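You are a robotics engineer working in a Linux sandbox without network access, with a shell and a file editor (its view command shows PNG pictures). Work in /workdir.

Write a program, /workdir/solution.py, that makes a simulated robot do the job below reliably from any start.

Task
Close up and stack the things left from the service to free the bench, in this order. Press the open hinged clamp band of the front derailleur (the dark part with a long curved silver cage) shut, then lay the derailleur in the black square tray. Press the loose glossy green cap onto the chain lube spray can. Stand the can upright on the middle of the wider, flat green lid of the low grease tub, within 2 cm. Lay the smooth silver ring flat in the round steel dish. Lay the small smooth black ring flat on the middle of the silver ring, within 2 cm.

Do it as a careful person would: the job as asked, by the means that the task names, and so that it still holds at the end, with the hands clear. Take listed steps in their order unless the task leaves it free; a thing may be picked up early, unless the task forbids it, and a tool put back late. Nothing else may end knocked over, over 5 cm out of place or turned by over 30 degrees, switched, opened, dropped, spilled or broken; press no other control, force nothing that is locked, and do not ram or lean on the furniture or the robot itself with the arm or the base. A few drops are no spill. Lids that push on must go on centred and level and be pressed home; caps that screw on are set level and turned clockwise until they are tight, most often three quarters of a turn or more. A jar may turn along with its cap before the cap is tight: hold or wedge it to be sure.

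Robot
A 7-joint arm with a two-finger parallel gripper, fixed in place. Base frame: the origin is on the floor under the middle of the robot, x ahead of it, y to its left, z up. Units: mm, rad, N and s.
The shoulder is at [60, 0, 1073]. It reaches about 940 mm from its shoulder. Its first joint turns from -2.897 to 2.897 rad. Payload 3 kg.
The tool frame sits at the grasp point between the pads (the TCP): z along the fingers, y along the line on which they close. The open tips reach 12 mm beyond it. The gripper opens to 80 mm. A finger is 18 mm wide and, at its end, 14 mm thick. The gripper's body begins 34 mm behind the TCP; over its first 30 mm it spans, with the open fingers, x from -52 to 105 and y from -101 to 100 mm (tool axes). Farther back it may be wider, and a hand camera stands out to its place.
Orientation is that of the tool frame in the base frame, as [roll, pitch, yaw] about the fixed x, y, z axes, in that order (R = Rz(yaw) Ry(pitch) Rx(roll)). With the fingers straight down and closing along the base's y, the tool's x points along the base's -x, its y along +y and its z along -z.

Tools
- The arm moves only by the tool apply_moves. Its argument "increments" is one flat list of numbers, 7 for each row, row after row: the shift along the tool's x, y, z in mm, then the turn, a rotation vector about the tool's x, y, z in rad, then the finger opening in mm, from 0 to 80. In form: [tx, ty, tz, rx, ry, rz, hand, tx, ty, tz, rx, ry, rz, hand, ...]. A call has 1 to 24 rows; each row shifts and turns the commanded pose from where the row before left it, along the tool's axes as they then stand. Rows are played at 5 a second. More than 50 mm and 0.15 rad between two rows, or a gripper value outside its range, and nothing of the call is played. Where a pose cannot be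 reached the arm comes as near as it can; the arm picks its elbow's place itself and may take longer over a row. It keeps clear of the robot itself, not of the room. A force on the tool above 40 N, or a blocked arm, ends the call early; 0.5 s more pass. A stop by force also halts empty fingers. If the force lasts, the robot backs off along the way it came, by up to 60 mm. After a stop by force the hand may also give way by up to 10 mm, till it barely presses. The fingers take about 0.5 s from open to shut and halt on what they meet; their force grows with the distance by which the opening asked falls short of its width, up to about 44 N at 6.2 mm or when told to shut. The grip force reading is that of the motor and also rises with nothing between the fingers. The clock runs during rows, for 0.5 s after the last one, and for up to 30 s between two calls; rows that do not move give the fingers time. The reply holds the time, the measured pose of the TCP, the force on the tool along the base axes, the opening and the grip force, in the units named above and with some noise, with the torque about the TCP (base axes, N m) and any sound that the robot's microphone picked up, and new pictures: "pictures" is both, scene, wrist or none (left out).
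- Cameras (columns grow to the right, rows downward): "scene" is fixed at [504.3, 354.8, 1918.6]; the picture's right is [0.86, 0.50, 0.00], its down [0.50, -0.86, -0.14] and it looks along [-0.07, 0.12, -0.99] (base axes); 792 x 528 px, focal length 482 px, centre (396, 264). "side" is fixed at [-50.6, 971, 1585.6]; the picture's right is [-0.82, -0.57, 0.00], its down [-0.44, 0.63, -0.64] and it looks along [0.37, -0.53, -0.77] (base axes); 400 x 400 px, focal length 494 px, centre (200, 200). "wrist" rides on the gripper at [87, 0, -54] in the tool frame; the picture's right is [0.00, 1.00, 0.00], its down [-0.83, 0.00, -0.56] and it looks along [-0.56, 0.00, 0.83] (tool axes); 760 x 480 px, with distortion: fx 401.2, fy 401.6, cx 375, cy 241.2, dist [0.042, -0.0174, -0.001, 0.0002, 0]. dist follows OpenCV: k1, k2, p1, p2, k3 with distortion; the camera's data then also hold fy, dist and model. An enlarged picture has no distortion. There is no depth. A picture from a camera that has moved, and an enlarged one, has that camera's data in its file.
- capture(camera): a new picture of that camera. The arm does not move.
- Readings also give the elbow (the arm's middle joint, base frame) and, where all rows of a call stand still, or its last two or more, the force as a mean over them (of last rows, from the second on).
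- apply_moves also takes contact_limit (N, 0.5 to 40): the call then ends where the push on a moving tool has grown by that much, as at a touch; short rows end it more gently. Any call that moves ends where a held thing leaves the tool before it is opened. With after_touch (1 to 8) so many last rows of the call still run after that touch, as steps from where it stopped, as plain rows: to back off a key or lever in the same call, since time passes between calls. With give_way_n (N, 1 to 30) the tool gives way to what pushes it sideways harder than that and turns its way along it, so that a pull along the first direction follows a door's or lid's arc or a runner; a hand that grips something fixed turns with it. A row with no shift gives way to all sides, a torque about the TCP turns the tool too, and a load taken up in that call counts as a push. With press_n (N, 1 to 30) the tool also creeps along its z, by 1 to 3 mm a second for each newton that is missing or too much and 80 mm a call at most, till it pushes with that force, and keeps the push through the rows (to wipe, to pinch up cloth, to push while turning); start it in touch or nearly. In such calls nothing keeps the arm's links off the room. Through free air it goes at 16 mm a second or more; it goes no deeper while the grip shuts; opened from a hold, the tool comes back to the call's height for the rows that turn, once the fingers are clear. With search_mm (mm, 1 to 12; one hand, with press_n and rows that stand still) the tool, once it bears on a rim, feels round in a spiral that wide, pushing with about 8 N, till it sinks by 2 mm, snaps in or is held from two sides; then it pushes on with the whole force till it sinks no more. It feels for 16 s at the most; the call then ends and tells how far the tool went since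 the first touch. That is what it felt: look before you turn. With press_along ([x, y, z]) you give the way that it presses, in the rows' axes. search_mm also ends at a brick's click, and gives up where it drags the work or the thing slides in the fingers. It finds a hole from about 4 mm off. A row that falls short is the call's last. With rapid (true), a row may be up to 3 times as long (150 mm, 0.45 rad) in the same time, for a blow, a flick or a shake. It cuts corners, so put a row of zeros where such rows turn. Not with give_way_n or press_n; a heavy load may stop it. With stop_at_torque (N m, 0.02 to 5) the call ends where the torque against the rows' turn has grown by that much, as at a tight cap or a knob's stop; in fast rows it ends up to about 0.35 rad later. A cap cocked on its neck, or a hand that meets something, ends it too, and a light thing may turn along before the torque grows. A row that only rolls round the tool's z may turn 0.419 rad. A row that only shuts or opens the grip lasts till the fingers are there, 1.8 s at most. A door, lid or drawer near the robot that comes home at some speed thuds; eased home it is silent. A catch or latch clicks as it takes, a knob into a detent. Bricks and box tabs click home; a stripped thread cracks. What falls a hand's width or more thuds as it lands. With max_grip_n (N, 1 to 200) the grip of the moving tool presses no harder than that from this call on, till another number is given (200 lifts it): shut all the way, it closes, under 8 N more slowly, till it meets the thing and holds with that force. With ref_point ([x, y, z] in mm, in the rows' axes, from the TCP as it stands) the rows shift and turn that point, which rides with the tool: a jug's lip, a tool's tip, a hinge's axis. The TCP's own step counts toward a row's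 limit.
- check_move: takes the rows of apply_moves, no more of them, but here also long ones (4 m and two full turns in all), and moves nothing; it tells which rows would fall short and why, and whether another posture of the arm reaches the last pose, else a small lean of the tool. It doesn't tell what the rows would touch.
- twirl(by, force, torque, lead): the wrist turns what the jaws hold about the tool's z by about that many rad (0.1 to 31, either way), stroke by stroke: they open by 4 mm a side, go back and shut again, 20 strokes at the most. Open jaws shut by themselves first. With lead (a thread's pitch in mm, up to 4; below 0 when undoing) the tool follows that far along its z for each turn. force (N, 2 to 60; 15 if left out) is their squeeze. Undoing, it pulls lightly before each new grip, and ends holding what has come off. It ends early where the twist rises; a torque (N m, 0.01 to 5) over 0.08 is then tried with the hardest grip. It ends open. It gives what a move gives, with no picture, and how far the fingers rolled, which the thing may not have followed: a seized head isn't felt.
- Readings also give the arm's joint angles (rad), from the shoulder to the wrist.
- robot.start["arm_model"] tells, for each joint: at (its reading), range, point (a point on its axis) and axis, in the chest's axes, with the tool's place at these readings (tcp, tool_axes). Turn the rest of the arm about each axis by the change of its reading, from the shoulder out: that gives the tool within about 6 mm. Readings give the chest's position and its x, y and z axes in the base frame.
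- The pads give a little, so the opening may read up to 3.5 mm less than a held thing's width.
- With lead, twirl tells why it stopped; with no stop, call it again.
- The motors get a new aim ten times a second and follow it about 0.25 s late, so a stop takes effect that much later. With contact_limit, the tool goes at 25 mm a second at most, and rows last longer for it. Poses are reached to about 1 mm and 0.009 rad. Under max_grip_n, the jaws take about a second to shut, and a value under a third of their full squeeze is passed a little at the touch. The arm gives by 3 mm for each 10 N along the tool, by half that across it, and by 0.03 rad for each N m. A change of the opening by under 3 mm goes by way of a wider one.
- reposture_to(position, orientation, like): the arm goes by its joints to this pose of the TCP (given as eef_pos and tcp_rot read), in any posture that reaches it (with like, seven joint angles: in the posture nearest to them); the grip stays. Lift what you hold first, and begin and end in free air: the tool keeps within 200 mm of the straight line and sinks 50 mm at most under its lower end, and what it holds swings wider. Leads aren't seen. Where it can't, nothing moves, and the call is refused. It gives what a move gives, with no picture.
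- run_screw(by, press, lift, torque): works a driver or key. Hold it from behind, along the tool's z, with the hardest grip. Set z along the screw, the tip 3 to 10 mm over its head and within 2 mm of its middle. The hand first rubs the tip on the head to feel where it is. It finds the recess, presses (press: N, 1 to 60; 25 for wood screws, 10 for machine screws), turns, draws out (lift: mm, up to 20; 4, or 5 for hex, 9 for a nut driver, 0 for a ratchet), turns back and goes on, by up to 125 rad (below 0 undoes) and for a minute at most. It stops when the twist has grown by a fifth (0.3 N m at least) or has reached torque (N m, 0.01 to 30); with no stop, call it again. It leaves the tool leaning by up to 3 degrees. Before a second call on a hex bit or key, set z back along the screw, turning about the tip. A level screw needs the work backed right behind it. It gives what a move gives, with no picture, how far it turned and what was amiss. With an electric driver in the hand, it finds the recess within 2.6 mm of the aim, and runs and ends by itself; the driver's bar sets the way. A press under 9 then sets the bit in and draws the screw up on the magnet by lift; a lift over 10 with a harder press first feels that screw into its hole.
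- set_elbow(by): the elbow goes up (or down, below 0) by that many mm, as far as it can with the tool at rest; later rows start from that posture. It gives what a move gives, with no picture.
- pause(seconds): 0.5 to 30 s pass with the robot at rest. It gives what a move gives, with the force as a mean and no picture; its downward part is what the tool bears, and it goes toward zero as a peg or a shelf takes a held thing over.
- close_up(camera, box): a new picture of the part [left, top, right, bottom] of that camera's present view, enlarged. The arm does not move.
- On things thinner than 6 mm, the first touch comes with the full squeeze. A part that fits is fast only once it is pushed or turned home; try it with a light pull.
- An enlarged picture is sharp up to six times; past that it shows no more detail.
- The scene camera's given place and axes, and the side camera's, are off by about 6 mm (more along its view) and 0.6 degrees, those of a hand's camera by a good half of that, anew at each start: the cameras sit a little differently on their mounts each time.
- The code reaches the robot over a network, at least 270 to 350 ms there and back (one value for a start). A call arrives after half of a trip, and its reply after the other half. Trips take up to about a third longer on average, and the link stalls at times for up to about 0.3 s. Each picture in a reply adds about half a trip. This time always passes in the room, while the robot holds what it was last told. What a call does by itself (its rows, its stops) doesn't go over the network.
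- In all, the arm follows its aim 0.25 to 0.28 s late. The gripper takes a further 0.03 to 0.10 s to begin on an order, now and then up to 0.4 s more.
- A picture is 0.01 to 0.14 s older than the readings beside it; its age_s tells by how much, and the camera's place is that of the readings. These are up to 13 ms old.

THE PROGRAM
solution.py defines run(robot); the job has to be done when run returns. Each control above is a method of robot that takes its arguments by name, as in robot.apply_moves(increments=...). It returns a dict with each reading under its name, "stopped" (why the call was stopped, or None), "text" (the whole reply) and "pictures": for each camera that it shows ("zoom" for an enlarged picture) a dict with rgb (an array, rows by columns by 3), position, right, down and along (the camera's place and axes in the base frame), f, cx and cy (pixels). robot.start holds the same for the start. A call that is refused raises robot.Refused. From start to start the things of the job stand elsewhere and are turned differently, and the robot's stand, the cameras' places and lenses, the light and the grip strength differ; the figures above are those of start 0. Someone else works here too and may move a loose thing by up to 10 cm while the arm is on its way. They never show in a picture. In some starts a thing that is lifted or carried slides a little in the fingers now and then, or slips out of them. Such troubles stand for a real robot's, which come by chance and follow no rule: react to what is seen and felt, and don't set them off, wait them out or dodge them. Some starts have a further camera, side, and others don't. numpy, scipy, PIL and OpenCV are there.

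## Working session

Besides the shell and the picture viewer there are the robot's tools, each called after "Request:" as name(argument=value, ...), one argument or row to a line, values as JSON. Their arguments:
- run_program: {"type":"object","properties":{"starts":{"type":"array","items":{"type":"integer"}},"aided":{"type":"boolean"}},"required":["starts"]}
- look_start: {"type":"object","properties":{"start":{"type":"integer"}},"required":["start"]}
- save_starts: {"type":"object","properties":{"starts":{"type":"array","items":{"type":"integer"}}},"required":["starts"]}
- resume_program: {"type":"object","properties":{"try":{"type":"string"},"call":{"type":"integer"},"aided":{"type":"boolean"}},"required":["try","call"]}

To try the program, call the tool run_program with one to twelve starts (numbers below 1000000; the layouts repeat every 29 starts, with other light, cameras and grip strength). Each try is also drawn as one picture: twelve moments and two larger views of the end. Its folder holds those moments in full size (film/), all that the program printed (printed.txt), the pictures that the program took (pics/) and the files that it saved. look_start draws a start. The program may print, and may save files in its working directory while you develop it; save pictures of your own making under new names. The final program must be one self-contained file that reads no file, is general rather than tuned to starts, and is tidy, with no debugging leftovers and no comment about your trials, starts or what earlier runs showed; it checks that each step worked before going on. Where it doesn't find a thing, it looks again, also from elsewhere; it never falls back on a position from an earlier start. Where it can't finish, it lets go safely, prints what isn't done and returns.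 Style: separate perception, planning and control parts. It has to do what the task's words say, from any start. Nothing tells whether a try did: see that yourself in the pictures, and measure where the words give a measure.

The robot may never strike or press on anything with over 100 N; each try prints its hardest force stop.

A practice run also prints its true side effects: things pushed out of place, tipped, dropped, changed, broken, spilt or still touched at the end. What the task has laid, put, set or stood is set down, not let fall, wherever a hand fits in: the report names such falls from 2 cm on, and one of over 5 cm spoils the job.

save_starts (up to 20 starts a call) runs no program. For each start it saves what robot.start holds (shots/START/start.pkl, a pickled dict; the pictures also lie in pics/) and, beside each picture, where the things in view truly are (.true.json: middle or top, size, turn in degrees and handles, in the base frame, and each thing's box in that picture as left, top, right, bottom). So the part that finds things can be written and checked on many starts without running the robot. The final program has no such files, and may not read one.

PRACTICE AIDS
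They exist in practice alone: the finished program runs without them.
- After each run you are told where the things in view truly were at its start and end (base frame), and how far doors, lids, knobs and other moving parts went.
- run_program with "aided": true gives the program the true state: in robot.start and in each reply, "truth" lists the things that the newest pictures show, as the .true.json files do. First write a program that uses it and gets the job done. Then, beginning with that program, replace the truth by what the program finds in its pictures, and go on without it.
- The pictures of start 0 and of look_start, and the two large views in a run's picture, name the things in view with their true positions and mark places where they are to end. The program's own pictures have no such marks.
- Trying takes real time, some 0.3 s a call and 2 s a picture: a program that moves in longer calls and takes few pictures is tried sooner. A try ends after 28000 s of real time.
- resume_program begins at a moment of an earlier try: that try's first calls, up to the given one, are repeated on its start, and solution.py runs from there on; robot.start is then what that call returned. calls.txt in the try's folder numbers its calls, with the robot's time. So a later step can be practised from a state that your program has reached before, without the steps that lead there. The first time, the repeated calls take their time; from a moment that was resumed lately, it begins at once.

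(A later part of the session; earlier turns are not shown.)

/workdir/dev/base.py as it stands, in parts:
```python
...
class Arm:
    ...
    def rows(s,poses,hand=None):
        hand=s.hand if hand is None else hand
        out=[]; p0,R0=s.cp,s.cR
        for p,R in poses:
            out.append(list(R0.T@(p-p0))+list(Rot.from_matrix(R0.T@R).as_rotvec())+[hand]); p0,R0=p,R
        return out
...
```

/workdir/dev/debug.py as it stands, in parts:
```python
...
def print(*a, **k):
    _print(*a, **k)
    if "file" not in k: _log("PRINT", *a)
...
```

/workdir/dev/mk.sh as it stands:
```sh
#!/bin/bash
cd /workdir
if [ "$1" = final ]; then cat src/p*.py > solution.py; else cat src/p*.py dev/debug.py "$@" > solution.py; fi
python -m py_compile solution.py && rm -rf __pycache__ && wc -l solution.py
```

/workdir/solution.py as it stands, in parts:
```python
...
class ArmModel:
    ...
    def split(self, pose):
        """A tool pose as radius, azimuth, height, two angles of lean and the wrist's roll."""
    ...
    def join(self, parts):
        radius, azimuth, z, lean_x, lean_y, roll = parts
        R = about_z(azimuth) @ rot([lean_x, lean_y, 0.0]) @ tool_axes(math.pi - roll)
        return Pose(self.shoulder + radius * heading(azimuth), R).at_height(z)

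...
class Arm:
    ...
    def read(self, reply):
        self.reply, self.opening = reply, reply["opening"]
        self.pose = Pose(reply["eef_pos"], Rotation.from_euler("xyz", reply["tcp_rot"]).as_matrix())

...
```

View /workdir/view/m1.png

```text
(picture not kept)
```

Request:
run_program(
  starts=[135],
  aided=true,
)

```text
start 135: the program crashed; ended at 682 s after 261 calls; force stops 0; side effects: none; picture: runs/063_start135/film.png
truly, at the start (base frame, mm): derailleur clamp band middle [361.0, -510.0, 798.0], turned to 100.0 degrees (shut 0.0, open 100.0); front derailleur middle [394.0, -540.0, 778.0], turned -94.0 degrees; gear tray top [281.0, -726.0, 763.0], turned 54.0 degrees; chain lube can middle [808.0, 127.0, 841.0], turned 177.0 degrees; grease tub lid middle [711.0, -202.0, 802.0], turned -135.0 degrees; headset cup middle [416.0, -402.0, 766.0], turned -96.0 degrees; parts dish top [456.0, -261.0, 774.0], turned 144.0 degrees; headset spacer middle [320.0, -353.0, 765.0], turned -173.0 degrees; derailleur cage middle [377.0, -572.0, 802.0], slid to -0.0 (shut 0.0, open 12.0)
truly, at the end (base frame, mm): derailleur clamp band middle [267.0, -707.0, 790.0], turned to -0.0 degrees (shut 0.0, open 100.0); front derailleur middle [278.0, -732.0, 782.0], turned -66.0 degrees; gear tray top [281.0, -727.0, 763.0], turned 54.0 degrees; chain lube can middle [713.0, -202.0, 890.0], turned 148.0 degrees; grease tub lid middle [711.0, -202.0, 802.0], turned -135.0 degrees; headset cup middle [416.0, -402.0, 766.0], turned -96.0 degrees; parts dish top [456.0, -261.0, 774.0], turned 144.0 degrees; headset spacer middle [320.0, -353.0, 765.0], turned -173.0 degrees; lid middle [713.0, -202.0, 962.0], turned -70.0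 degrees; grease tub middle [711.0, -202.0, 782.0], turned -135.0 degrees; tyre lever middle [820.0, -308.0, 764.0], turned -51.0 degrees; tyre lever middle [850.0, -286.0, 764.0], turned -44.0 degrees; tyre lever middle [880.0, -265.0, 764.0], turned -37.0 degrees; bell lever middle [915.0, -183.0, 777.0], turned to -0.0 degrees (shut 0.0, open 20.0); left pedal middle [679.0, -424.0, 772.0], turned -123.0 degrees; bicycle bell middle [961.0, -204.0, 782.0], turned -115.0 degrees
truly, parts that move: derailleur clamp band turns from 0 (shut) to 100 (open) degrees: 100 at the start, -0 to 100 on the way, -0 at the end; derailleur cage slides from 0 (shut) to 12 (open) mm: -0 at the start, -0 to -0 on the way, -0 at the end; bell lever turns from 0 (shut) to 20 (open) degrees: -0 at the start, -0 to -0 on the way, -0 at the end; left pedal spindle turns from 0 (shut) to 360 (open) degrees: -0 at the start, -0 to -0 on the way, -0 at the end; lamp key slides from 0 (shut) to 2 (open) mm: -0 at the start, -0 to -0 on the way, -0 at the end; derailleur cable arm turns from 0 (shut) to 25 (open) degrees: -0 at the start, -0 to -0 on the way, -0 at the end; kickstand foot slides from 0 (shut) to 40 (open) mm: 0 at the start, 0 to 0 on the way, 0 at the end; kickstand lock collar turns from 0 (shut) to 180 (open) degrees: -0 at the start, -0 to -0 on the way, -0 at the end
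press the cap onto the can: stopped in row 11: the held thing left the tool; the commanded pose is now the measured one
press the cap onto the can: stopped in row 4: the held thing left the tool; the commanded pose is now the measured one
Stopping: development limit on calls
Traceback (most recent call last):
  File "solution.py", line 2091, in run
    _run(_Spy(robot))
    ~~~~^^^^^^^^^^^^^
  File "solution.py", line 2005, in run
    job.handler.recover()
    ~~~~~~~~~~~~~~~~~~~^^
  File "solution.py", line 1795, in recover
    self.empty_hand(attempt == 0)
    ~~~~~~~~~~~~~~~^^^^^^^^^^^^^^
  File "solution.py", line 1804, in empty_hand
    arm.weight()
    ~~~~~~~~~~^^
  File "solution.py", line 1465, in weight
    self.call(self.robot.pause, seconds=2.0)
    ~~~~~~~~~^^^^^^^^^^^^^^^^^^^^^^^^^^^^^^^
  File "solution.py", line 1408, in call
    self.read(control(**arguments))
              ~~~~~~~^^^^^^^^^^^^^
  File "solution.py", line 2042, in call
    if s.n > _MAX_CALLS[0]: raise Missing("development limit on calls")
                            ^^^^^^^^^^^^^^^^^^^^^^^^^^^^^^^^^^^^^^^^^^^
<run_path>.Missing: development limit on calls
```

```bash
cd /workdir && dev/mk.sh final && md5sum solution.py && python - <<'E'
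import glob,re
tot=0
for f in sorted(glob.glob('runs/*/log.txt')):
    L=open(f).read().splitlines(); on=False; rows=[]
    for i,l in enumerate(L):
        if '   grip derailleur' in l: on=True; rows=[]; tot+=1
        elif on and ('   grip ' in l or i==len(L)-1):
            on=False
            t=[r for r in rows if r[0]>3]
            if t: print(f.split('/')[1],' | '.join(r[1] for r in rows)[:520])
        if on:
            m=re.search(r'#(\d+) \w+ +(\d+).*? t(\d+) \[\S+ \S+ (\S+)\].*op (\S+).*true-tool (\[.*?\]).*tilt (\S+)/',l)
            if m and m[7]!='None': rows.append((float(m[7]),'#%s z%.0f op%s %s t%s'%(m[1],float(m[4]),m[5],m[6],m[7])))
            m=re.search(r'band truth (\S+)',l)
            if m: rows.append((0,'BAND'+m[1]))
print(tot)
E
```

```text
2006 solution.py
45f9f3460bfc8f3709ee5cfc1850aa38  solution.py
057_start14 #146 z811 op15.6 [-14 -28 8] t24 | #147 z891 op15.6 [-14 -27 7] t24 | #148 z891 op15.6 [-14 -27 8] t3 | BAND3.3 | #149 z848 op15.6 [-14 -27 9] t3 | #151 z848 op15.6 [-14 -27 9] t3 | #152 z831 op15.6 [-13 -27 9] t3 | #153 z796 op15.6 [-14 -27 7] t1 | BAND-0.0 | #154 z790 op15.6 [-14 -27 7] t0
057_start3 #147 z801 op15.8 [15 27 4] t0 | #148 z860 op15.8 [15 27 4] t0 | #149 z860 op15.8 [15 28 4] t5 | #150 z846 op15.8 [14 28 4] t4 | #152 z846 op15.8 [14 28 4] t4 | #153 z829 op15.8 [14 27 4] t5 | #154 z792 op15.8 [14 27 4] t5 | #155 z787 op15.8 [15 27 4] t4
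057_start8 #176 z803 op15.8 [16 27 5] t2 | #177 z851 op15.8 [15 27 6] t4 | BAND3.5 | #178 z851 op15.8 [15 28 6] t9 | #179 z847 op15.8 [15 27 6] t9 | #181 z848 op15.8 [15 28 5] t8 | #182 z830 op15.8 [15 27 6] t8 | #183 z828 op15.8 [15 27 6] t8 | #184 z829 op15.8 [14 27 6] t8 | #185 z793 op15.8 [16 27 6] t8 | #186 z788 op15.8 [15 27 4] t7 | BAND0.0
058_start2 #68 z797 op16.0 [-14 -27 4] t0 | #69 z848 op16.0 [-13 -27 3] t0 | #70 z846 op16.0 [-13 -27 6] t4 | BAND3.7 | #71 z845 op16.0 [-13 -27 5] t4 | #73 z846 op16.0 [-13 -28 6] t4 | #74 z827 op16.0 [-13 -27 6] t4 | #75 z827 op16.0 [-13 -27 5] t4 | #76 z792 op16.0 [-13 -28 5] t4 | #77 z786 op16.0 [-13 -27 4] t0 | BAND-0.0
058_start5 #76 z799 op15.9 [15 27 6] t0 | #77 z862 op15.9 [15 27 7] t1 | #78 z865 op15.9 [15 27 8] t6 | BAND2.3 | #79 z849 op15.9 [15 27 8] t7 | #81 z848 op15.9 [16 27 8] t7 | #82 z831 op15.9 [15 27 8] t7 | #83 z830 op15.9 [16 27 8] t7 | #84 z831 op15.9 [15 27 8] t7 | #85 z795 op15.9 [16 28 7] t6 | #86 z789 op15.9 [15 27 6] t2 | BAND0.0
058_start8 #94 z799 op15.9 [-14 -27 7] t0 | #95 z851 op15.9 [-14 -27 6] t0 | #96 z850 op15.9 [-14 -27 8] t3 | BAND3.3 | #97 z850 op15.9 [-14 -27 9] t6 | #98 z849 op15.9 [-14 -27 8] t6 | #100 z848 op15.9 [-14 -27 8] t6 | #101 z830 op15.9 [-14 -27 8] t6 | #102 z830 op15.9 [-14 -27 8] t5 | #103 z794 op15.9 [-14 -27 9] t8 | BAND6.0 | #104 z789 op15.9 [-14 -27 7] t5 | BAND0.0
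059_start13 #72 z799 op16.1 [-15 -27 6] t0 | #73 z851 op16.1 [-15 -27 7] t0 | #74 z851 op16.1 [-15 -27 7] t4 | #75 z848 op16.1 [-15 -27 7] t4 | #77 z848 op16.1 [-15 -28 7] t4 | #78 z829 op16.1 [-15 -28 7] t4 | #79 z831 op16.1 [-14 -27 7] t5 | #80 z830 op16.1 [-15 -27 7] t5 | BAND1.0 | #81 z794 op16.1 [-15 -27 7] t4 | #82 z789 op16.1 [-16 -27 6] t4 | BAND0.0
060_start22 #66 z799 op16.0 [-13 -27 7] t1 | #67 z850 op16.0 [-13 -27 7] t2 | BAND2.3 | #68 z850 op16.0 [-13 -27 8] t5 | BAND5.3 | #69 z849 op16.0 [-13 -27 9] t5 | #71 z848 op16.0 [-13 -27 9] t6 | #72 z830 op16.0 [-14 -28 8] t5 | #73 z794 op16.0 [-13 -27 8] t4 | #74 z789 op16.0 [-14 -27 6] t0 | BAND-0.0
48
```

```bash
cd /workdir && md5sum solution.py /tmp/final_v4.py && wc -l src/*.py && cat dev/mk.sh && cat src/p4_job.py
```

```text
45f9f3460bfc8f3709ee5cfc1850aa38  solution.py
45f9f3460bfc8f3709ee5cfc1850aa38  /tmp/final_v4.py
  136 src/p0_geometry.py
  830 src/p1_perception.py
  409 src/p2_planning.py
  442 src/p3_control.py
  189 src/p4_job.py
 2006 total
#!/bin/bash
cd /workdir
if [ "$1" = final ]; then cat src/p*.py > solution.py; else cat src/p*.py dev/debug.py "$@" > solution.py; fi
python -m py_compile solution.py && rm -rf __pycache__ && wc -l solution.py


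# ======================================================================================
# The job: each step, the check that it holds, and their order
# ======================================================================================

TRIES_A_STEP, TRIES_IN_ALL = 6, 24
Step = namedtuple("Step", "name do holds")


class Job:
    def __init__(self, robot):
        self.handler = Handler(robot)
        self.arm, self.planner, self.bench = self.handler.arm, self.handler.planner, self.handler.bench
        self.steps = [Step("press the clamp band shut", self.shut_band, self.band_is_shut),
                      Step("lay the derailleur in the tray", self.lay_derailleur, self.derailleur_is_in_tray),
                      Step("press the cap onto the can", self.press_cap, self.cap_is_on),
                      Step("stand the can on the grease tub", self.stand_can, self.can_is_on_tub),
                      Step("lay the silver ring in the dish", self.lay_silver_ring, self.silver_ring_is_in_dish),
                      Step("lay the black ring on the silver ring", self.lay_black_ring, self.black_ring_is_on_silver)]
        self.done, self.doubted = set(), set()

    # ------------------------------------------------------------------------ the steps

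    def shut_band(self):
        handler, arm = self.handler, self.arm
        handler.find(DERAILLEUR)
        arm.jaws = 0.0
        start = handler.approach(DERAILLEUR, lambda: self.planner.band_press(arm.pose), 55)
        pose = self.bench.poses[DERAILLEUR]
        arm.settle(start)
        arm.play([Pose(pose.world(point), start.R) for point in band_stroke()[1:]], 15.0)
        pressed = Pose(pose.world(BAND_PRESSED), start.R)
        arm.move(arm.pose.raised(10), GUARDED_PACE)
        arm.creep(pressed.raised(10))
        touched = arm.feel(pressed.raised(-11), 10.0, 1.0)
        height = arm.pose.p[2] - pressed.p[2]
        handler.travel(arm.pose.raised(80))
        may_rock = DERAILLEUR in handler.dropped
        if not may_rock and (not touched or abs(height) > 3):
            raise Setback("the fingers did not come to rest on the shut band")

    def lay_derailleur(self):
        def place(hold):
            tray = self.bench.poses[TRAY]
            wheels = tray.local(clutter(self.handler.found_in[TRAY], tray.p + UP * 9, 125))
            inside = np.all(np.abs(wheels[:, :2]) < np.array(TRAY_INSIDE) - 10, axis=1)
            return self.planner.in_tray(hold, wheels[inside], self.arm.pose)

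        if DERAILLEUR in self.handler.dropped and self.handler.find(DERAILLEUR).tilt < 0.15:
            self.shut_band()  # A fall may have sprung it.
        self.handler.find(TRAY)
        self.handler.take(DERAILLEUR, place, 90)
        self.handler.put(TRAY, place, 60, 120)

    def centring_on(self, target, rise):
        return lambda hold: self.planner.centred(hold, target, rise, self.arm.pose)

    def press_cap(self):
        handler, arm, place = self.handler, self.arm, self.centring_on(CAN, CAP_SEAT)
        handler.find(CAN)
        handler.take(CAP, place, 60)
        seat = handler.approach(CAN, lambda: place(handler.hold), 48)
        handler.travel(seat.raised(48))
        arm.settle(seat.raised(42))
        unladen = arm.weight()
        if not self.cap_snaps_home(seat) and not self.can_comes_along(unladen):
            raise Setback("the cap did not go home")
        del self.bench.poses[CAN]
        handler.hold = Hold(CAPPED_CAN, handler.hold.grip, handler.hold.pose @ Pose(-UP * CAP_SEAT))
        handler.let_go(70)

    def cap_snaps_home(self, seat):
        """Set the cap on the can and press it, harder each time; tells whether it was heard to snap."""
        try:
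            self.handler.set_down(seat)
            for force in (15.0, 23.0, 30.0):
                self.arm.feel(self.arm.pose.raised(-35), force, TOUCH_PACE)
                if self.arm.heard("snap"):
                    return True
        except Setback as setback:
            print(f"pressing the cap: {setback}")
        return False

    def can_comes_along(self, unladen):
        """Try the cap with a light pull: when it is fast, the hand bears the can's weight."""
        arm = self.arm
        self.handler.check_hold()
        arm.settle(arm.pose.raised(8))
        fast = arm.weight() > unladen + 1.4
        if fast:
            arm.feel(arm.pose.raised(-20), 5.0, 1.0)
        return fast

    def stand_can(self):
        self.stack(CAPPED_CAN, TUB, TUB.height, 22, 70)

    def lay_silver_ring(self):
        self.stack(SILVER_RING, DISH, DISH_FLOOR, 75, 110)

    def lay_black_ring(self):
        self.stack(BLACK_RING, SILVER_RING, SILVER_RING.height, 55, 100)

    def stack(self, shape, target, top, rise, retreat):
        place = self.centring_on(target, top)
        self.handler.find(target)
        self.handler.take(shape, place, 55)
        self.handler.put(target, place, rise, retreat)

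    # ------------------------------------------------------------------------ the checks

    def band_is_shut(self):
        """The band is looked at along its hinge, from the side on which nothing covers it."""
        known = self.bench.poses[DERAILLEUR]
        self.handler.aim_camera(known.world(BAND_CENTRE), -known.R[:, 0])
        pose = self.handler.find(DERAILLEUR)
        return band_opening(self.handler.view, pose) < math.radians(7)

    def derailleur_is_in_tray(self):
        pose, tray = self.handler.find(DERAILLEUR), self.bench.poses.get(TRAY)
        return tray is not None and bool(np.all(np.abs(tray.local(pose.p)[:2]) < np.array(TRAY_INSIDE) - 15))

    def cap_is_on(self):
        pose = self.handler.find(CAPPED_CAN)
        if green_share(self.handler.view, pose, disc(24, 160)) < 0.3:
            self.bench.poses[CAN] = self.bench.poses.pop(CAPPED_CAN)
            self.bench.upset.add(CAP)
        return CAPPED_CAN in self.bench.poses

    def rests_on(self, shape, target, within):
        pose, under = self.handler.find(shape), self.bench.poses[target]
        return flat_distance(pose.p, under.p) < within and pose.p[2] > under.p[2] + 5 and pose.tilt < 0.08

    def can_is_on_tub(self):
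        return self.rests_on(CAPPED_CAN, TUB, 10)

    def silver_ring_is_in_dish(self):
        return self.rests_on(SILVER_RING, DISH, 35)

    def black_ring_is_on_silver(self):
        return self.rests_on(BLACK_RING, SILVER_RING, 6)

    # ------------------------------------------------------------------------ the order

    def undone(self):
        return [step for step in self.steps if step not in self.done]

    def review(self):
        """Find what was upset, look again at the steps that are in doubt, and reopen those that no longer hold."""
        for shape in list(self.bench.upset):
            self.handler.find(shape)
        for step in self.steps:
            if step in self.doubted & self.done and not step.holds():
                print(f"{step.name}: it no longer holds")
                self.done.remove(step)
            self.doubted.discard(step)

    def attempt(self, step):
        """Do a step and check it. Till it holds, the step before it is in doubt; after the last, the earlier ones."""
        self.doubted.update(self.steps[:self.steps.index(step)][-1:])
        step.do()
        if not step.holds():
            raise Setback("it does not hold")
        self.done.add(step)
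        self.doubted = set() if self.undone() else set(self.steps[:-2])

    def work(self):
        self.handler.survey([CAN, CAP, TUB, DISH, SILVER_RING, BLACK_RING, TRAY, DERAILLEUR])
        tried = []
        for _ in range(TRIES_IN_ALL):
            try:
                self.review()
                if not self.undone() or tried.count(self.undone()[0]) == TRIES_A_STEP:
                    return
                tried.append(self.undone()[0])
                self.attempt(tried[-1])
            except Setback as setback:
                print(f"{tried[-1].name}: {setback}")
                self.handler.recover()


def run(robot):
    job = Job(robot)
    try:
        job.work()
    except Exception as reason:  # Whatever ends the work, the hand must still be freed.
        print(f"Stopping: {reason}")
    job.handler.recover()
    print("Not done: " + "; ".join(step.name for step in job.undone()) if job.undone() else "All steps are done.")
```

```bash
cd /workdir && cat src/p2_planning.py
```

```text
# ======================================================================================
# Planning: what the arm reaches, what the hand clears, and how things are held and placed
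# ======================================================================================

FINGER_TIP, FINGER_WIDTH, PAD_MIDDLE, PALM, END_GRIP, TIP_GAP = 12.0, 18.0, 4.5, 34.0, 12.0, 2.4
CLUTTER_HEIGHT, TRAVEL_HEIGHT, REACH = 45.0, 265.0, 950.0


def tool_axes(bearing, lean=0.0):
    """Fingers down, the camera's side towards the bearing; lean tips the fingers that way."""
    return about_z(bearing) @ rot([0.0, -lean, 0.0]) @ np.diag([1.0, -1.0, -1.0])


class ArmModel:
    """The arm's joints: which tool poses it reaches with its elbow up, and the ways between them."""

    def __init__(self, start):
        model, chest = start["arm_model"], np.array(start["chest position"])
        self.angles, self.limits = np.array(model["at"]), np.array(model["range"])
        self.points, self.axes = np.array(model["point"]) + chest, [unit(a) for a in model["axis"]]
        self.tool = Pose(np.array(model["tcp"]) + chest, np.array(model["tool_axes"]).T)
        self.shoulder, self.middle_roll = self.points[0], self.limits[6].mean()

    def forward(self, angles):
        """The tool's pose, and a point on and the direction of each joint's axis."""
        moved, points, axes = Pose(), [], []
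        for point, axis, change in zip(self.points, self.axes, angles - self.angles):
            points.append(moved.world(point))
            axes.append(moved.R @ axis)
            turn = rot(axis * change)
            moved = moved @ Pose(point - turn @ point, turn)
        return moved @ self.tool, np.array(points), np.array(axes)

    def solve(self, pose):
        """Joint angles for a tool pose with the upper arm unturned, or None."""
        _, azimuth, _, _, _, roll = self.split(pose)
        angles = np.array([azimuth, 0.5, 0.0, 1.7, 0.0, 0.8, roll])
        low, high = self.limits[:, 0] + 0.08, self.limits[:, 1] - 0.08
        low[3], low[5] = 0.6, 0.12
        for _ in range(25):
            tool, points, axes = self.forward(angles)
            error = np.append((pose.p - tool.p) / 300, cv2.Rodrigues(pose.R @ tool.R.T)[0])
            if np.linalg.norm(error) < 2e-3:
                return angles
            jacobian = np.vstack([np.cross(axes, tool.p - points).T / 300, axes.T]) * [1, 1, 0, 1, 1, 1, 1]
            step = jacobian.T @ np.linalg.solve(jacobian @ jacobian.T + 1e-3 * np.eye(6), error)
            angles = np.clip(angles + step * min(1.0, 0.5 / np.abs(step).max()), low, high)
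        return None

    def strain(self, pose):
        """A cost that grows as the pose takes the joints near their ends; infinite beyond them."""
        q = self.solve(pose)
        if q is None:
            return math.inf
        excess = [1.5 * (abs(q[6] - self.middle_roll) - 1.9), 5 * (1.1 - q[3]), 3 * (0.5 - q[5]), abs(q[4]) - 0.8]
        return float(np.sum(np.maximum(excess, 0) ** 2))

    def split(self, pose):
        """A tool pose as radius, azimuth, height, two angles of lean and the wrist's roll."""
        x, y, _ = pose.p - self.shoulder
        azimuth = math.atan2(y, x)
        R = about_z(-azimuth) @ pose.R
        lean = swing(-UP, R[:, 2])
        roll = wrap(math.pi - Pose(R=rot(-lean) @ R).yaw - self.middle_roll) + self.middle_roll
        return np.array([math.hypot(x, y), azimuth, pose.p[2], *lean[:2], roll])

    def join(self, parts):
        radius, azimuth, z, lean_x, lean_y, roll = parts
        R = about_z(azimuth) @ rot([lean_x, lean_y, 0.0]) @ tool_axes(math.pi - roll)
        return Pose(self.shoulder + radius * heading(azimuth), R).at_height(z)

    def between(self, start, end, shares):
        a, b = self.split(start), self.split(end)
        return [self.join(a + (b - a) * share) for share in shares]

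    def leg(self, start, end, pace):
        """Poses from start to end, at most pace apart, that ease in and out."""
        marks = self.between(start, end, np.linspace(0, 1, 7))
        shift, turn = 6 * np.max([a.gap(b) for a, b in zip(marks, marks[1:])], axis=0)
        count = max(1, math.ceil(math.pi / 2 * max(shift / pace, turn / 0.14)))
        return self.between(start, end, (1 - np.cos(np.arange(1, count + 1) * math.pi / count)) / 2)

    def leaned_out(self, pose, angle):
        """The pose with the fingers tipped away from the shoulder, which adds to the reach."""
        return pose.turned(angle * heading(self.split(pose)[1] - math.pi / 2), pose.p)


# A way to hold a thing: the TCP in the thing's frame, the width between the pads, and their opening before and after.
Grip = namedtuple("Grip", "cost tcp width opening")


class Hold:
    """A thing in the hand: its shape, the grip, its pose in the tool's frame, and where it was taken."""

    def __init__(self, shape, grip, pose=None, origin=None):
        self.shape, self.grip, self.origin = shape, grip, origin
        self.pose = pose or grip.tcp.inverse()

    def tool_for(self, thing):
        return thing @ self.pose.inverse()

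    def swung(self, angle):
        """The hold after a fallen thing has turned towards upright by the angle between the pads."""
        return Hold(self.shape, self.grip, self.pose.turned(-angle * self.pose.R[:, 1], UP * PAD_MIDDLE), self.origin)


TIPS, FINGERS, BODY = slice(2), slice(8), slice(8, None)


def hand_boxes(opening):
    """The hand as boxes (low corner, high corner) in the tool's frame, from the finger tips to the wrist."""
    half = opening / 2
    slices = [(14.5, -7, 11), (19, -15, -7), (24, -25, -15), (29, -36, -25)]
    fingers = [np.sort([(-10, side * half, low), (10, side * (half + thick), high)], axis=0)
               for thick, low, high in slices for side in (-1, 1)]
    body = [((-33, -102, -105), (33, 102, -PALM)), ((-54, -40, -105), (0, 40, -PALM - 4)),
            ((0, -50, -95), (106, 50, -PALM)), ((-55, -55, -215), (55, 55, -105)), ((-95, -95, -330), (95, 95, -165))]
    return np.array(fingers + body, float)


def box_distances(boxes, points):
    """The distance from each box to each point."""
    beyond = np.maximum(np.maximum(boxes[:, :1] - points, points - boxes[:, 1:]), 0)
    return np.linalg.norm(beyond, axis=2)


def lowest_corner(tool, boxes):
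    return tool.p[2] + (boxes * tool.R[2]).min(1).sum(1).min()


def across(shape, cost, tcp, play=15.0):
    return Grip(cost, tcp, 2 * shape.radius, min(80.0, 2 * shape.radius + play))


def round_grips(shape, leans, deepest=23.0, cost=0.0):
    """Ways to hold an upright round thing from above."""
    grips = []
    for lean in leans:
        sine, cosine = abs(math.sin(lean)), math.cos(lean)
        depth = min(deepest, (PALM - 4 - 32 * sine) / cosine)
        height = max(shape.height - depth, FINGER_TIP * cosine + 9 * sine + TIP_GAP)
        grips.append(across(shape, cost + 4 * abs(lean), Pose(UP * height, tool_axes(0, lean))))
    return grips


def ring_grips(shape):
    """A ring is held across; where there is no room for that, by its wall, with one finger inside."""
    inside = math.sqrt(RING_BORE ** 2 - FINGER_WIDTH ** 2 / 4)
    width = shape.radius - inside
    walls = [Grip(4.0, Pose([0, side * (inside + width / 2), FINGER_TIP + TIP_GAP], tool_axes(0)), width, width + 9)
             for side in (-1, 1)]
    return round_grips(shape, [0, 0.15]) + walls


def fallen_grips(shape, pose, heights, depths=(PAD_MIDDLE, 8.0)):
    """Ways to hold a fallen round thing across its wall at these heights, the first preferred.

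    The fingers point more or less down and reach past its axis by more or less; the palm stays clear of it.
    """
    grips, play = [], 8.0 if shape in RINGS else 15.0
    for height, depth, lean in itertools.product(heights, depths, np.arange(-4, 5) * 0.22):
        for R in tool_axes(0, pose.tilt + lean), tool_axes(math.pi, -pose.tilt - lean):
            tcp = Pose(UP * height - depth * R[:, 2], R)
            if box_distances(hand_boxes(0)[BODY], tcp.local(shape.skin)).min() > 2.5:
                cost = 0.7 * heights.index(height) + 0.2 * (depth - PAD_MIDDLE) + abs(lean)
                grips.append(across(shape, cost, tcp, play))
    return grips


CLAMP_SIDES = [tool_axes(math.pi / 2), tool_axes(-math.pi / 2)]
LEANS = [0, 0.15, 0.3, 0.42, 0.54, 0.66]
LEANS_BESIDE_CAN = [-0.42, -0.3, -0.15, 0.78, 0.9]
GRIPS = {DERAILLEUR: [Grip(0.0, Pose([HINGE[0], -14, 24], R), BAND_WIDTH, BAND_WIDTH + 10) for R in CLAMP_SIDES],
         CAP: round_grips(CAP, LEANS) + round_grips(CAP, LEANS_BESIDE_CAN, 7.0, 3.0),
         CAPPED_CAN: round_grips(CAPPED_CAN, LEANS),
         SILVER_RING: ring_grips(SILVER_RING), BLACK_RING: ring_grips(BLACK_RING)}
SAG = {DERAILLEUR: 20.0}  # Its body may swing down about the band's hinge while it is carried.


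def band_stroke():
    """TCP points (derailleur's frame) at which the shut fingers swing the band nearly shut.

    The fingers' near edge first pushes the lug over the top; their far edge then bears on the bow.
    """
    lug = [Pose(HINGE, rot([a, 0, 0])).world([0, 39, 4]) + [0, -9, 12.5] for a in np.radians(np.arange(100, 39, -5))]
    bow = [Pose(HINGE, rot([-a, 0, 0])).world([0, 11, 28.5]) + [0, 9, 12.5] for a in np.radians(np.arange(5, 36, 5))]
    return [lug[0] - [0, 7.5, 0.7]] + lug + bow


BAND_PRESSED = BAND_CENTRE + UP * (BAND_RADIUS + 12.8)


class Planner:
    """Chooses tool poses and routes from what is known of the bench."""

    def __init__(self, model, bench):
        self.model, self.bench = model, bench

    def surroundings(self, near, reach, without=()):
        skins = [pose.world(shape.skin) for shape, pose in self.bench.poses.items()
                 if shape not in without and flat_distance(pose.p, near) < reach + shape.radius]
        return np.vstack(skins + [np.full((1, 3), 1e5)])

    def crowding(self, tool, opening, without, litter=None):
        """A cost for how near the hand comes to the bench and other things, at a pose and on the way down."""
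        boxes, points = hand_boxes(opening), self.surroundings(tool.p, 350, without)
        gap = 2 * (lowest_corner(tool, boxes[BODY]) - self.bench.height - 7)
        for rise in (0, 40, 90, 150):
            if gap >= 1:
                gap = min(gap, box_distances(boxes, tool.raised(rise).local(points)).min())
        if gap < 1 or lowest_corner(tool, boxes[FINGERS]) < self.bench.height + 2:
            return math.inf
        cost = 6 * max(0.0, 1 - gap / 35) ** 3 + 2 * max(0.0, 4 - gap)
        if litter is not None and len(litter):
            gaps = box_distances(boxes[TIPS], tool.local(level(litter[:, :2], tool.p[2]))).min(0)
            cost += min(3.0, 0.2 * np.maximum(0, 1 - gaps / 10).sum())
        return cost

    def best(self, options, start, opening, without, litter=None):
        """The cheapest of the options (cost, tool pose, ...), with its whole cost first."""
        roll = self.model.split(start)[5]
        ranked = sorted([(option[0] + 0.15 * abs(self.model.split(option[1])[5] - roll), k)
                         for k, option in enumerate(options)])
        best = (math.inf,)
        for cost, k in ranked:
            tool = options[k][1]
            for extra in (lambda: self.crowding(tool, opening, without, litter), lambda: self.model.strain(tool),
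                          lambda: self.model.strain(tool.at_height(max(tool.p[2], self.bench.height + TRAVEL_HEIGHT)))):
                if cost < best[0]:
                    cost += extra()
            if cost < best[0]:
                best = (cost, *options[k][1:])
        return best

    def leaning(self, tools, costs=None):
        """Options for tool poses that may be tipped a little where the arm is short of reach."""
        return [(cost + 25 * angle, self.model.leaned_out(tool, angle))
                for tool, cost in zip(tools, costs or [0.0] * len(tools)) for angle in (0.0, 0.08, 0.16)]

    def pick(self, shape, grip, start, litter=None):
        """The cost and the tool pose for taking the thing with this grip, best with the pads level."""
        pose, fingers = self.bench.poses[shape], hand_boxes(grip.opening)[FINGERS]
        if isinstance(shape, Turned):
            floor = self.bench.heights(shape)[0] + 2
            options = [(8 * abs(tool.R[2, 1]), tool) for tool in (pose.spun(turn) @ grip.tcp for turn in BEARINGS)
                       if tool.axis[2] < -0.6 and lowest_corner(tool, fingers) > floor]
        else:
            options = self.leaning([pose @ grip.tcp])
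        return self.best(options, start, grip.opening, [shape], litter)

    def centred(self, hold, target, rise, start):
        """The cost and the tool pose for setting a round thing on the target's middle."""
        pose = self.bench.poses[target]
        options = [(0.0, hold.tool_for(Pose(pose.p + UP * rise, about_z(bearing)))) for bearing in BEARINGS]
        return self.best(options, start, hold.grip.opening, [hold.shape, target])

    def in_tray(self, hold, wheels, start):
        """The cost and the tool pose for laying the derailleur on a free part of the tray's floor."""
        tray = self.bench.poses[TRAY]
        fingers = hold.pose.local(lattice([-10, 10], [-32, -14, 14, 32], [0]))
        low = np.vstack([DERAILLEUR.skin[DERAILLEUR.skin[:, 2] < 1], fingers, lattice([0, 12], [-36, -18, 0, 18], [0])])
        high = DERAILLEUR.skin[DERAILLEUR.skin[:, 2] > 30]
        body = hold.pose.local(np.vstack([lattice([-33, 33], [-102, 102], [0]), lattice([106], [-50, 50], [0])]))
        places = lattice(np.arange(-45, 46, 5), np.arange(-60, 61, 5), [0])
        nearest = cKDTree(np.vstack([wheels[:, :2], [[1e4, 1e4]]]))
        tools, costs = [], []
        for turn in np.radians(np.arange(0, 360, 10)):
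            foot, cage, hand = (places[:, None, :2] + (part @ about_z(turn).T)[:, :2] for part in (low, high, body))
            cost = (np.maximum(np.abs(foot) - TRAY_INSIDE + 10, 0).max((1, 2)) * 1.0
                    + np.maximum(9 - nearest.query(foot)[0], 0).sum(1) * 0.3
                    + np.maximum(np.abs(cage) - TRAY_INSIDE - 4, 0).max((1, 2)) * 0.06
                    + np.maximum(np.abs(hand) - TRAY_INSIDE - 35, 0).max((1, 2)) * 0.02
                    + np.linalg.norm(places, axis=1) * 0.01)
            grips = tray.world(places + about_z(turn) @ hold.pose.inverse().p)
            ranges = np.linalg.norm((grips - self.model.shoulder)[:, :2], axis=1)
            for k in {cost.argmin(), (cost + np.maximum(ranges - 765, 0) * 0.1).argmin()}:
                tools.append(hold.tool_for(tray @ Pose(places[k] + UP * TRAY_FLOOR, about_z(turn))))
                costs.append(cost[k])
        return self.best(self.leaning(tools, costs), start, hold.grip.opening, [DERAILLEUR, TRAY])

    def righted(self, hold, start):
        """The cost and the tool pose for setting a thing down at home, so nearly upright that it tips onto its foot.

        A cap that cannot be turned so far at once is laid on its side.
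        """
        shape, options = hold.shape, []
        middle = self.bench.homes[shape].world(UP * shape.height / 2)
        aims = [(0.0, short) for short in ([0.0] if shape is CAPPED_CAN else [0.0, 0.2, 0.35, 0.5])]
        aims += [(math.pi / 2, short) for short in (0.0, 0.2, 0.33) if shape is CAP]
        for (rest, short), bearing in itertools.product(aims, BEARINGS):
            thing = Pose(middle, tipped(bearing, rest + short)) @ Pose(-UP * shape.height / 2)
            tool = hold.tool_for(thing.raised(self.bench.height - self.bench.heights(shape, thing)[0]))
            if tool.axis[2] < -0.6:
                options.append((7 * rest + 15 * short ** 2 + 6 * (1 + tool.axis[2]), tool))
        return self.best(options, start, hold.grip.opening, [shape])

    def aside(self, hold, lying, litter, start):
        """The cost and the tool pose for laying a thing down near where it lay, with its top freer and in reach.

        It is either shifted a little, or swung about its top and drawn along by its foot.
        """
        shape, options = hold.shape, []
        others = cKDTree(np.vstack([self.surroundings(lying.p, 400, [shape]), litter])[:, :2])
        flat = Pose(lying.p, tipped(lying.bearing, math.pi / 2)).at_height(self.bench.height + shape.radius)
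        places = [flat.shifted(shift) for shift in np.vstack([circle(25, 0, 12), circle(50, 0, 12)])]
        places += [flat.turned(UP * turn, flat.world(UP * shape.height)) @ Pose(-UP * draw)
                   for turn in np.linspace(-1.5, 1.5, 9) for draw in (50, 100, 150)]
        for place in places:
            spine = place.world(np.outer(np.linspace(15, shape.height - END_GRIP, 9), UP))
            gaps = others.query(spine[:, :2])[0]
            cost = (np.maximum(shape.radius + 8 - gaps, 0).sum() + max(0.0, shape.radius + 35 - gaps[-1])
                    + max(0.0, flat_distance(spine[-1], self.model.shoulder) - 750) + 0.07 * place.gap(flat)[0])
            options += [(0.3 * cost + 4 * abs(spin), hold.tool_for(place.spun(spin)))
                        for spin in np.linspace(-0.5, 0.5, 5)]
        return self.best(options, start, hold.grip.opening, [shape])

    def back(self, hold, start):
        """The cost and the tool pose for setting a held thing down where it was taken."""
        turns = BEARINGS if isinstance(hold.shape, Turned) and hold.origin.tilt < 0.1 else [0.0]
        options = [(0.0, hold.tool_for(Pose(hold.origin.p, about_z(turn) @ hold.origin.R))) for turn in turns]
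        return self.best(options, start, hold.grip.opening, [hold.shape])

    def lookout(self, goal, rise, hold):
        """The pose for a last look from above the goal; with its camera side raised, the hand looks past its load."""
        back = 130 if hold and goal.R[2, 0] > 0.1 else 0
        return goal.raised(rise).shifted(-back * goal.axis * [1, 1, 0])

    def grip(self, shape, grips, place, start):
        """The grip that serves best both for taking the thing and for the given way of placing it."""
        best, best_cost = None, math.inf
        for grip in sorted(grips, key=lambda option: option.cost):
            cost = grip.cost
            if cost < best_cost:
                cost += self.pick(shape, grip, start)[0]
            if cost < best_cost:
                cost += place(Hold(shape, grip))[0]
            if cost < best_cost:
                best, best_cost = grip, cost
        return best

    def band_press(self, start):
        """The cost and the tool pose at which the stroke on the band begins."""
        pose = self.bench.poses[DERAILLEUR]
        return self.best(self.leaning([pose @ Pose(band_stroke()[0], R) for R in CLAMP_SIDES]), start, 0, [DERAILLEUR])

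    def viewpoint(self, point, camera, sight, axes, higher=0):
        """The tool pose at travel height from which the point lies along sight (camera's frame)."""
        line = axes @ camera.R @ unit(sight)
        pose = Pose(point - axes @ camera.p, axes)
        height = max(self.bench.height + TRAVEL_HEIGHT, point[2] + 170) + higher
        return pose.shifted(line * (height - pose.p[2]) / line[2])

    def view_of(self, point, camera, start, held, side=None):
        """The cost and a tool pose from which the hand camera sees the point, from a side if one is given.

        Held things stay level.
        """
        if held:
            axes = [(0.0, about_z(bearing) @ start.R) for bearing in BEARINGS]
        else:
            axes = [(2 * abs(lean), tool_axes(bearing, lean)) for bearing in BEARINGS for lean in (0, 0.3, -0.25)]
        if side is not None:
            axes = [(cost + 3 * (1 - R[:, 0] @ side), R) for cost, R in axes]
        sight = [0, -0.35 if held else -0.1, 1]
        options = [(cost, self.viewpoint(point, camera, sight, R)) for cost, R in axes]
        return self.best(options, start, 80, self.bench.poses)

    def calibration_points(self):
        """Points of the bench for the calibration, first those that the hand can go all round."""
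        points = [pose.p for pose in self.bench.poses.values()]
        points.sort(key=lambda point: abs(flat_distance(point, self.model.shoulder) - 570))
        return points[:3] + self.sweep()[:2]

    def calibration_views(self, point, camera):
        """Tool poses that show a point of the bench under well different rolls, leans and ranges."""
        back = self.model.split(Pose(point, tool_axes(0)))[1] + math.pi
        poses = []
        for roll, lean, aside, higher in ((-2.6, 0.5, 0.0, 0), (-1.4, 0.0, 0.4, 0), (1.3, 0.25, -0.4, 0),
                                          (0.0, 0.0, -0.3, 130), (0.0, 0.0, 0.1, 0)):
            trials = [self.viewpoint(point, camera, [aside, -0.1, 1], tool_axes(back - roll * share, lean), higher)
                      for share in (1.0, 0.8, 0.6, 0.4)]
            poses += [pose for pose in trials if self.model.strain(pose) < 1][:1]
        return poses

    def sweep(self):
        """Points that together cover the bench within reach, nearest to the known things first."""
        points = [self.model.shoulder * [1, 1, 0] + radius * heading(azimuth) + UP * self.bench.height
                  for radius in (480, 760) for azimuth in np.arange(-1.5, 1.9, 240 / radius)]
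        known = [pose.p for pose in self.bench.poses.values()] or [points[0]]
        return sorted(points, key=lambda point: min(flat_distance(point, other) for other in known))

    def crossing_height(self, start, goal, opening, hold):
        """The least height at which the hand goes across: high when empty, low but clear with a load."""
        height = self.bench.height + TRAVEL_HEIGHT
        if hold is None:
            return height
        way = self.model.between(start, goal, np.linspace(0, 1, 4 + int(flat_distance(start.p, goal.p) / 25)))
        hull, sag = hold.shape.hull, SAG.get(hold.shape, 5.0)
        parts = [(Pose(), hand_boxes(opening)), (hold.pose, np.array([[hull.min(0) - UP * sag, hull.max(0)]]))]
        sunk = max(pose.p[2] - self.bench.heights(hold.shape, pose @ hold.pose)[0] for pose in way) + sag
        height = max(min(height, goal.p[2]), self.bench.height + CLUTTER_HEIGHT + sunk)
        points = self.surroundings(start.p, 2000, [hold.shape])
        while any(box_distances(boxes, (pose.at_height(height) @ frame).local(points)).min() < 9
                  for pose in way for frame, boxes in parts):
            height += 10
        return height
```

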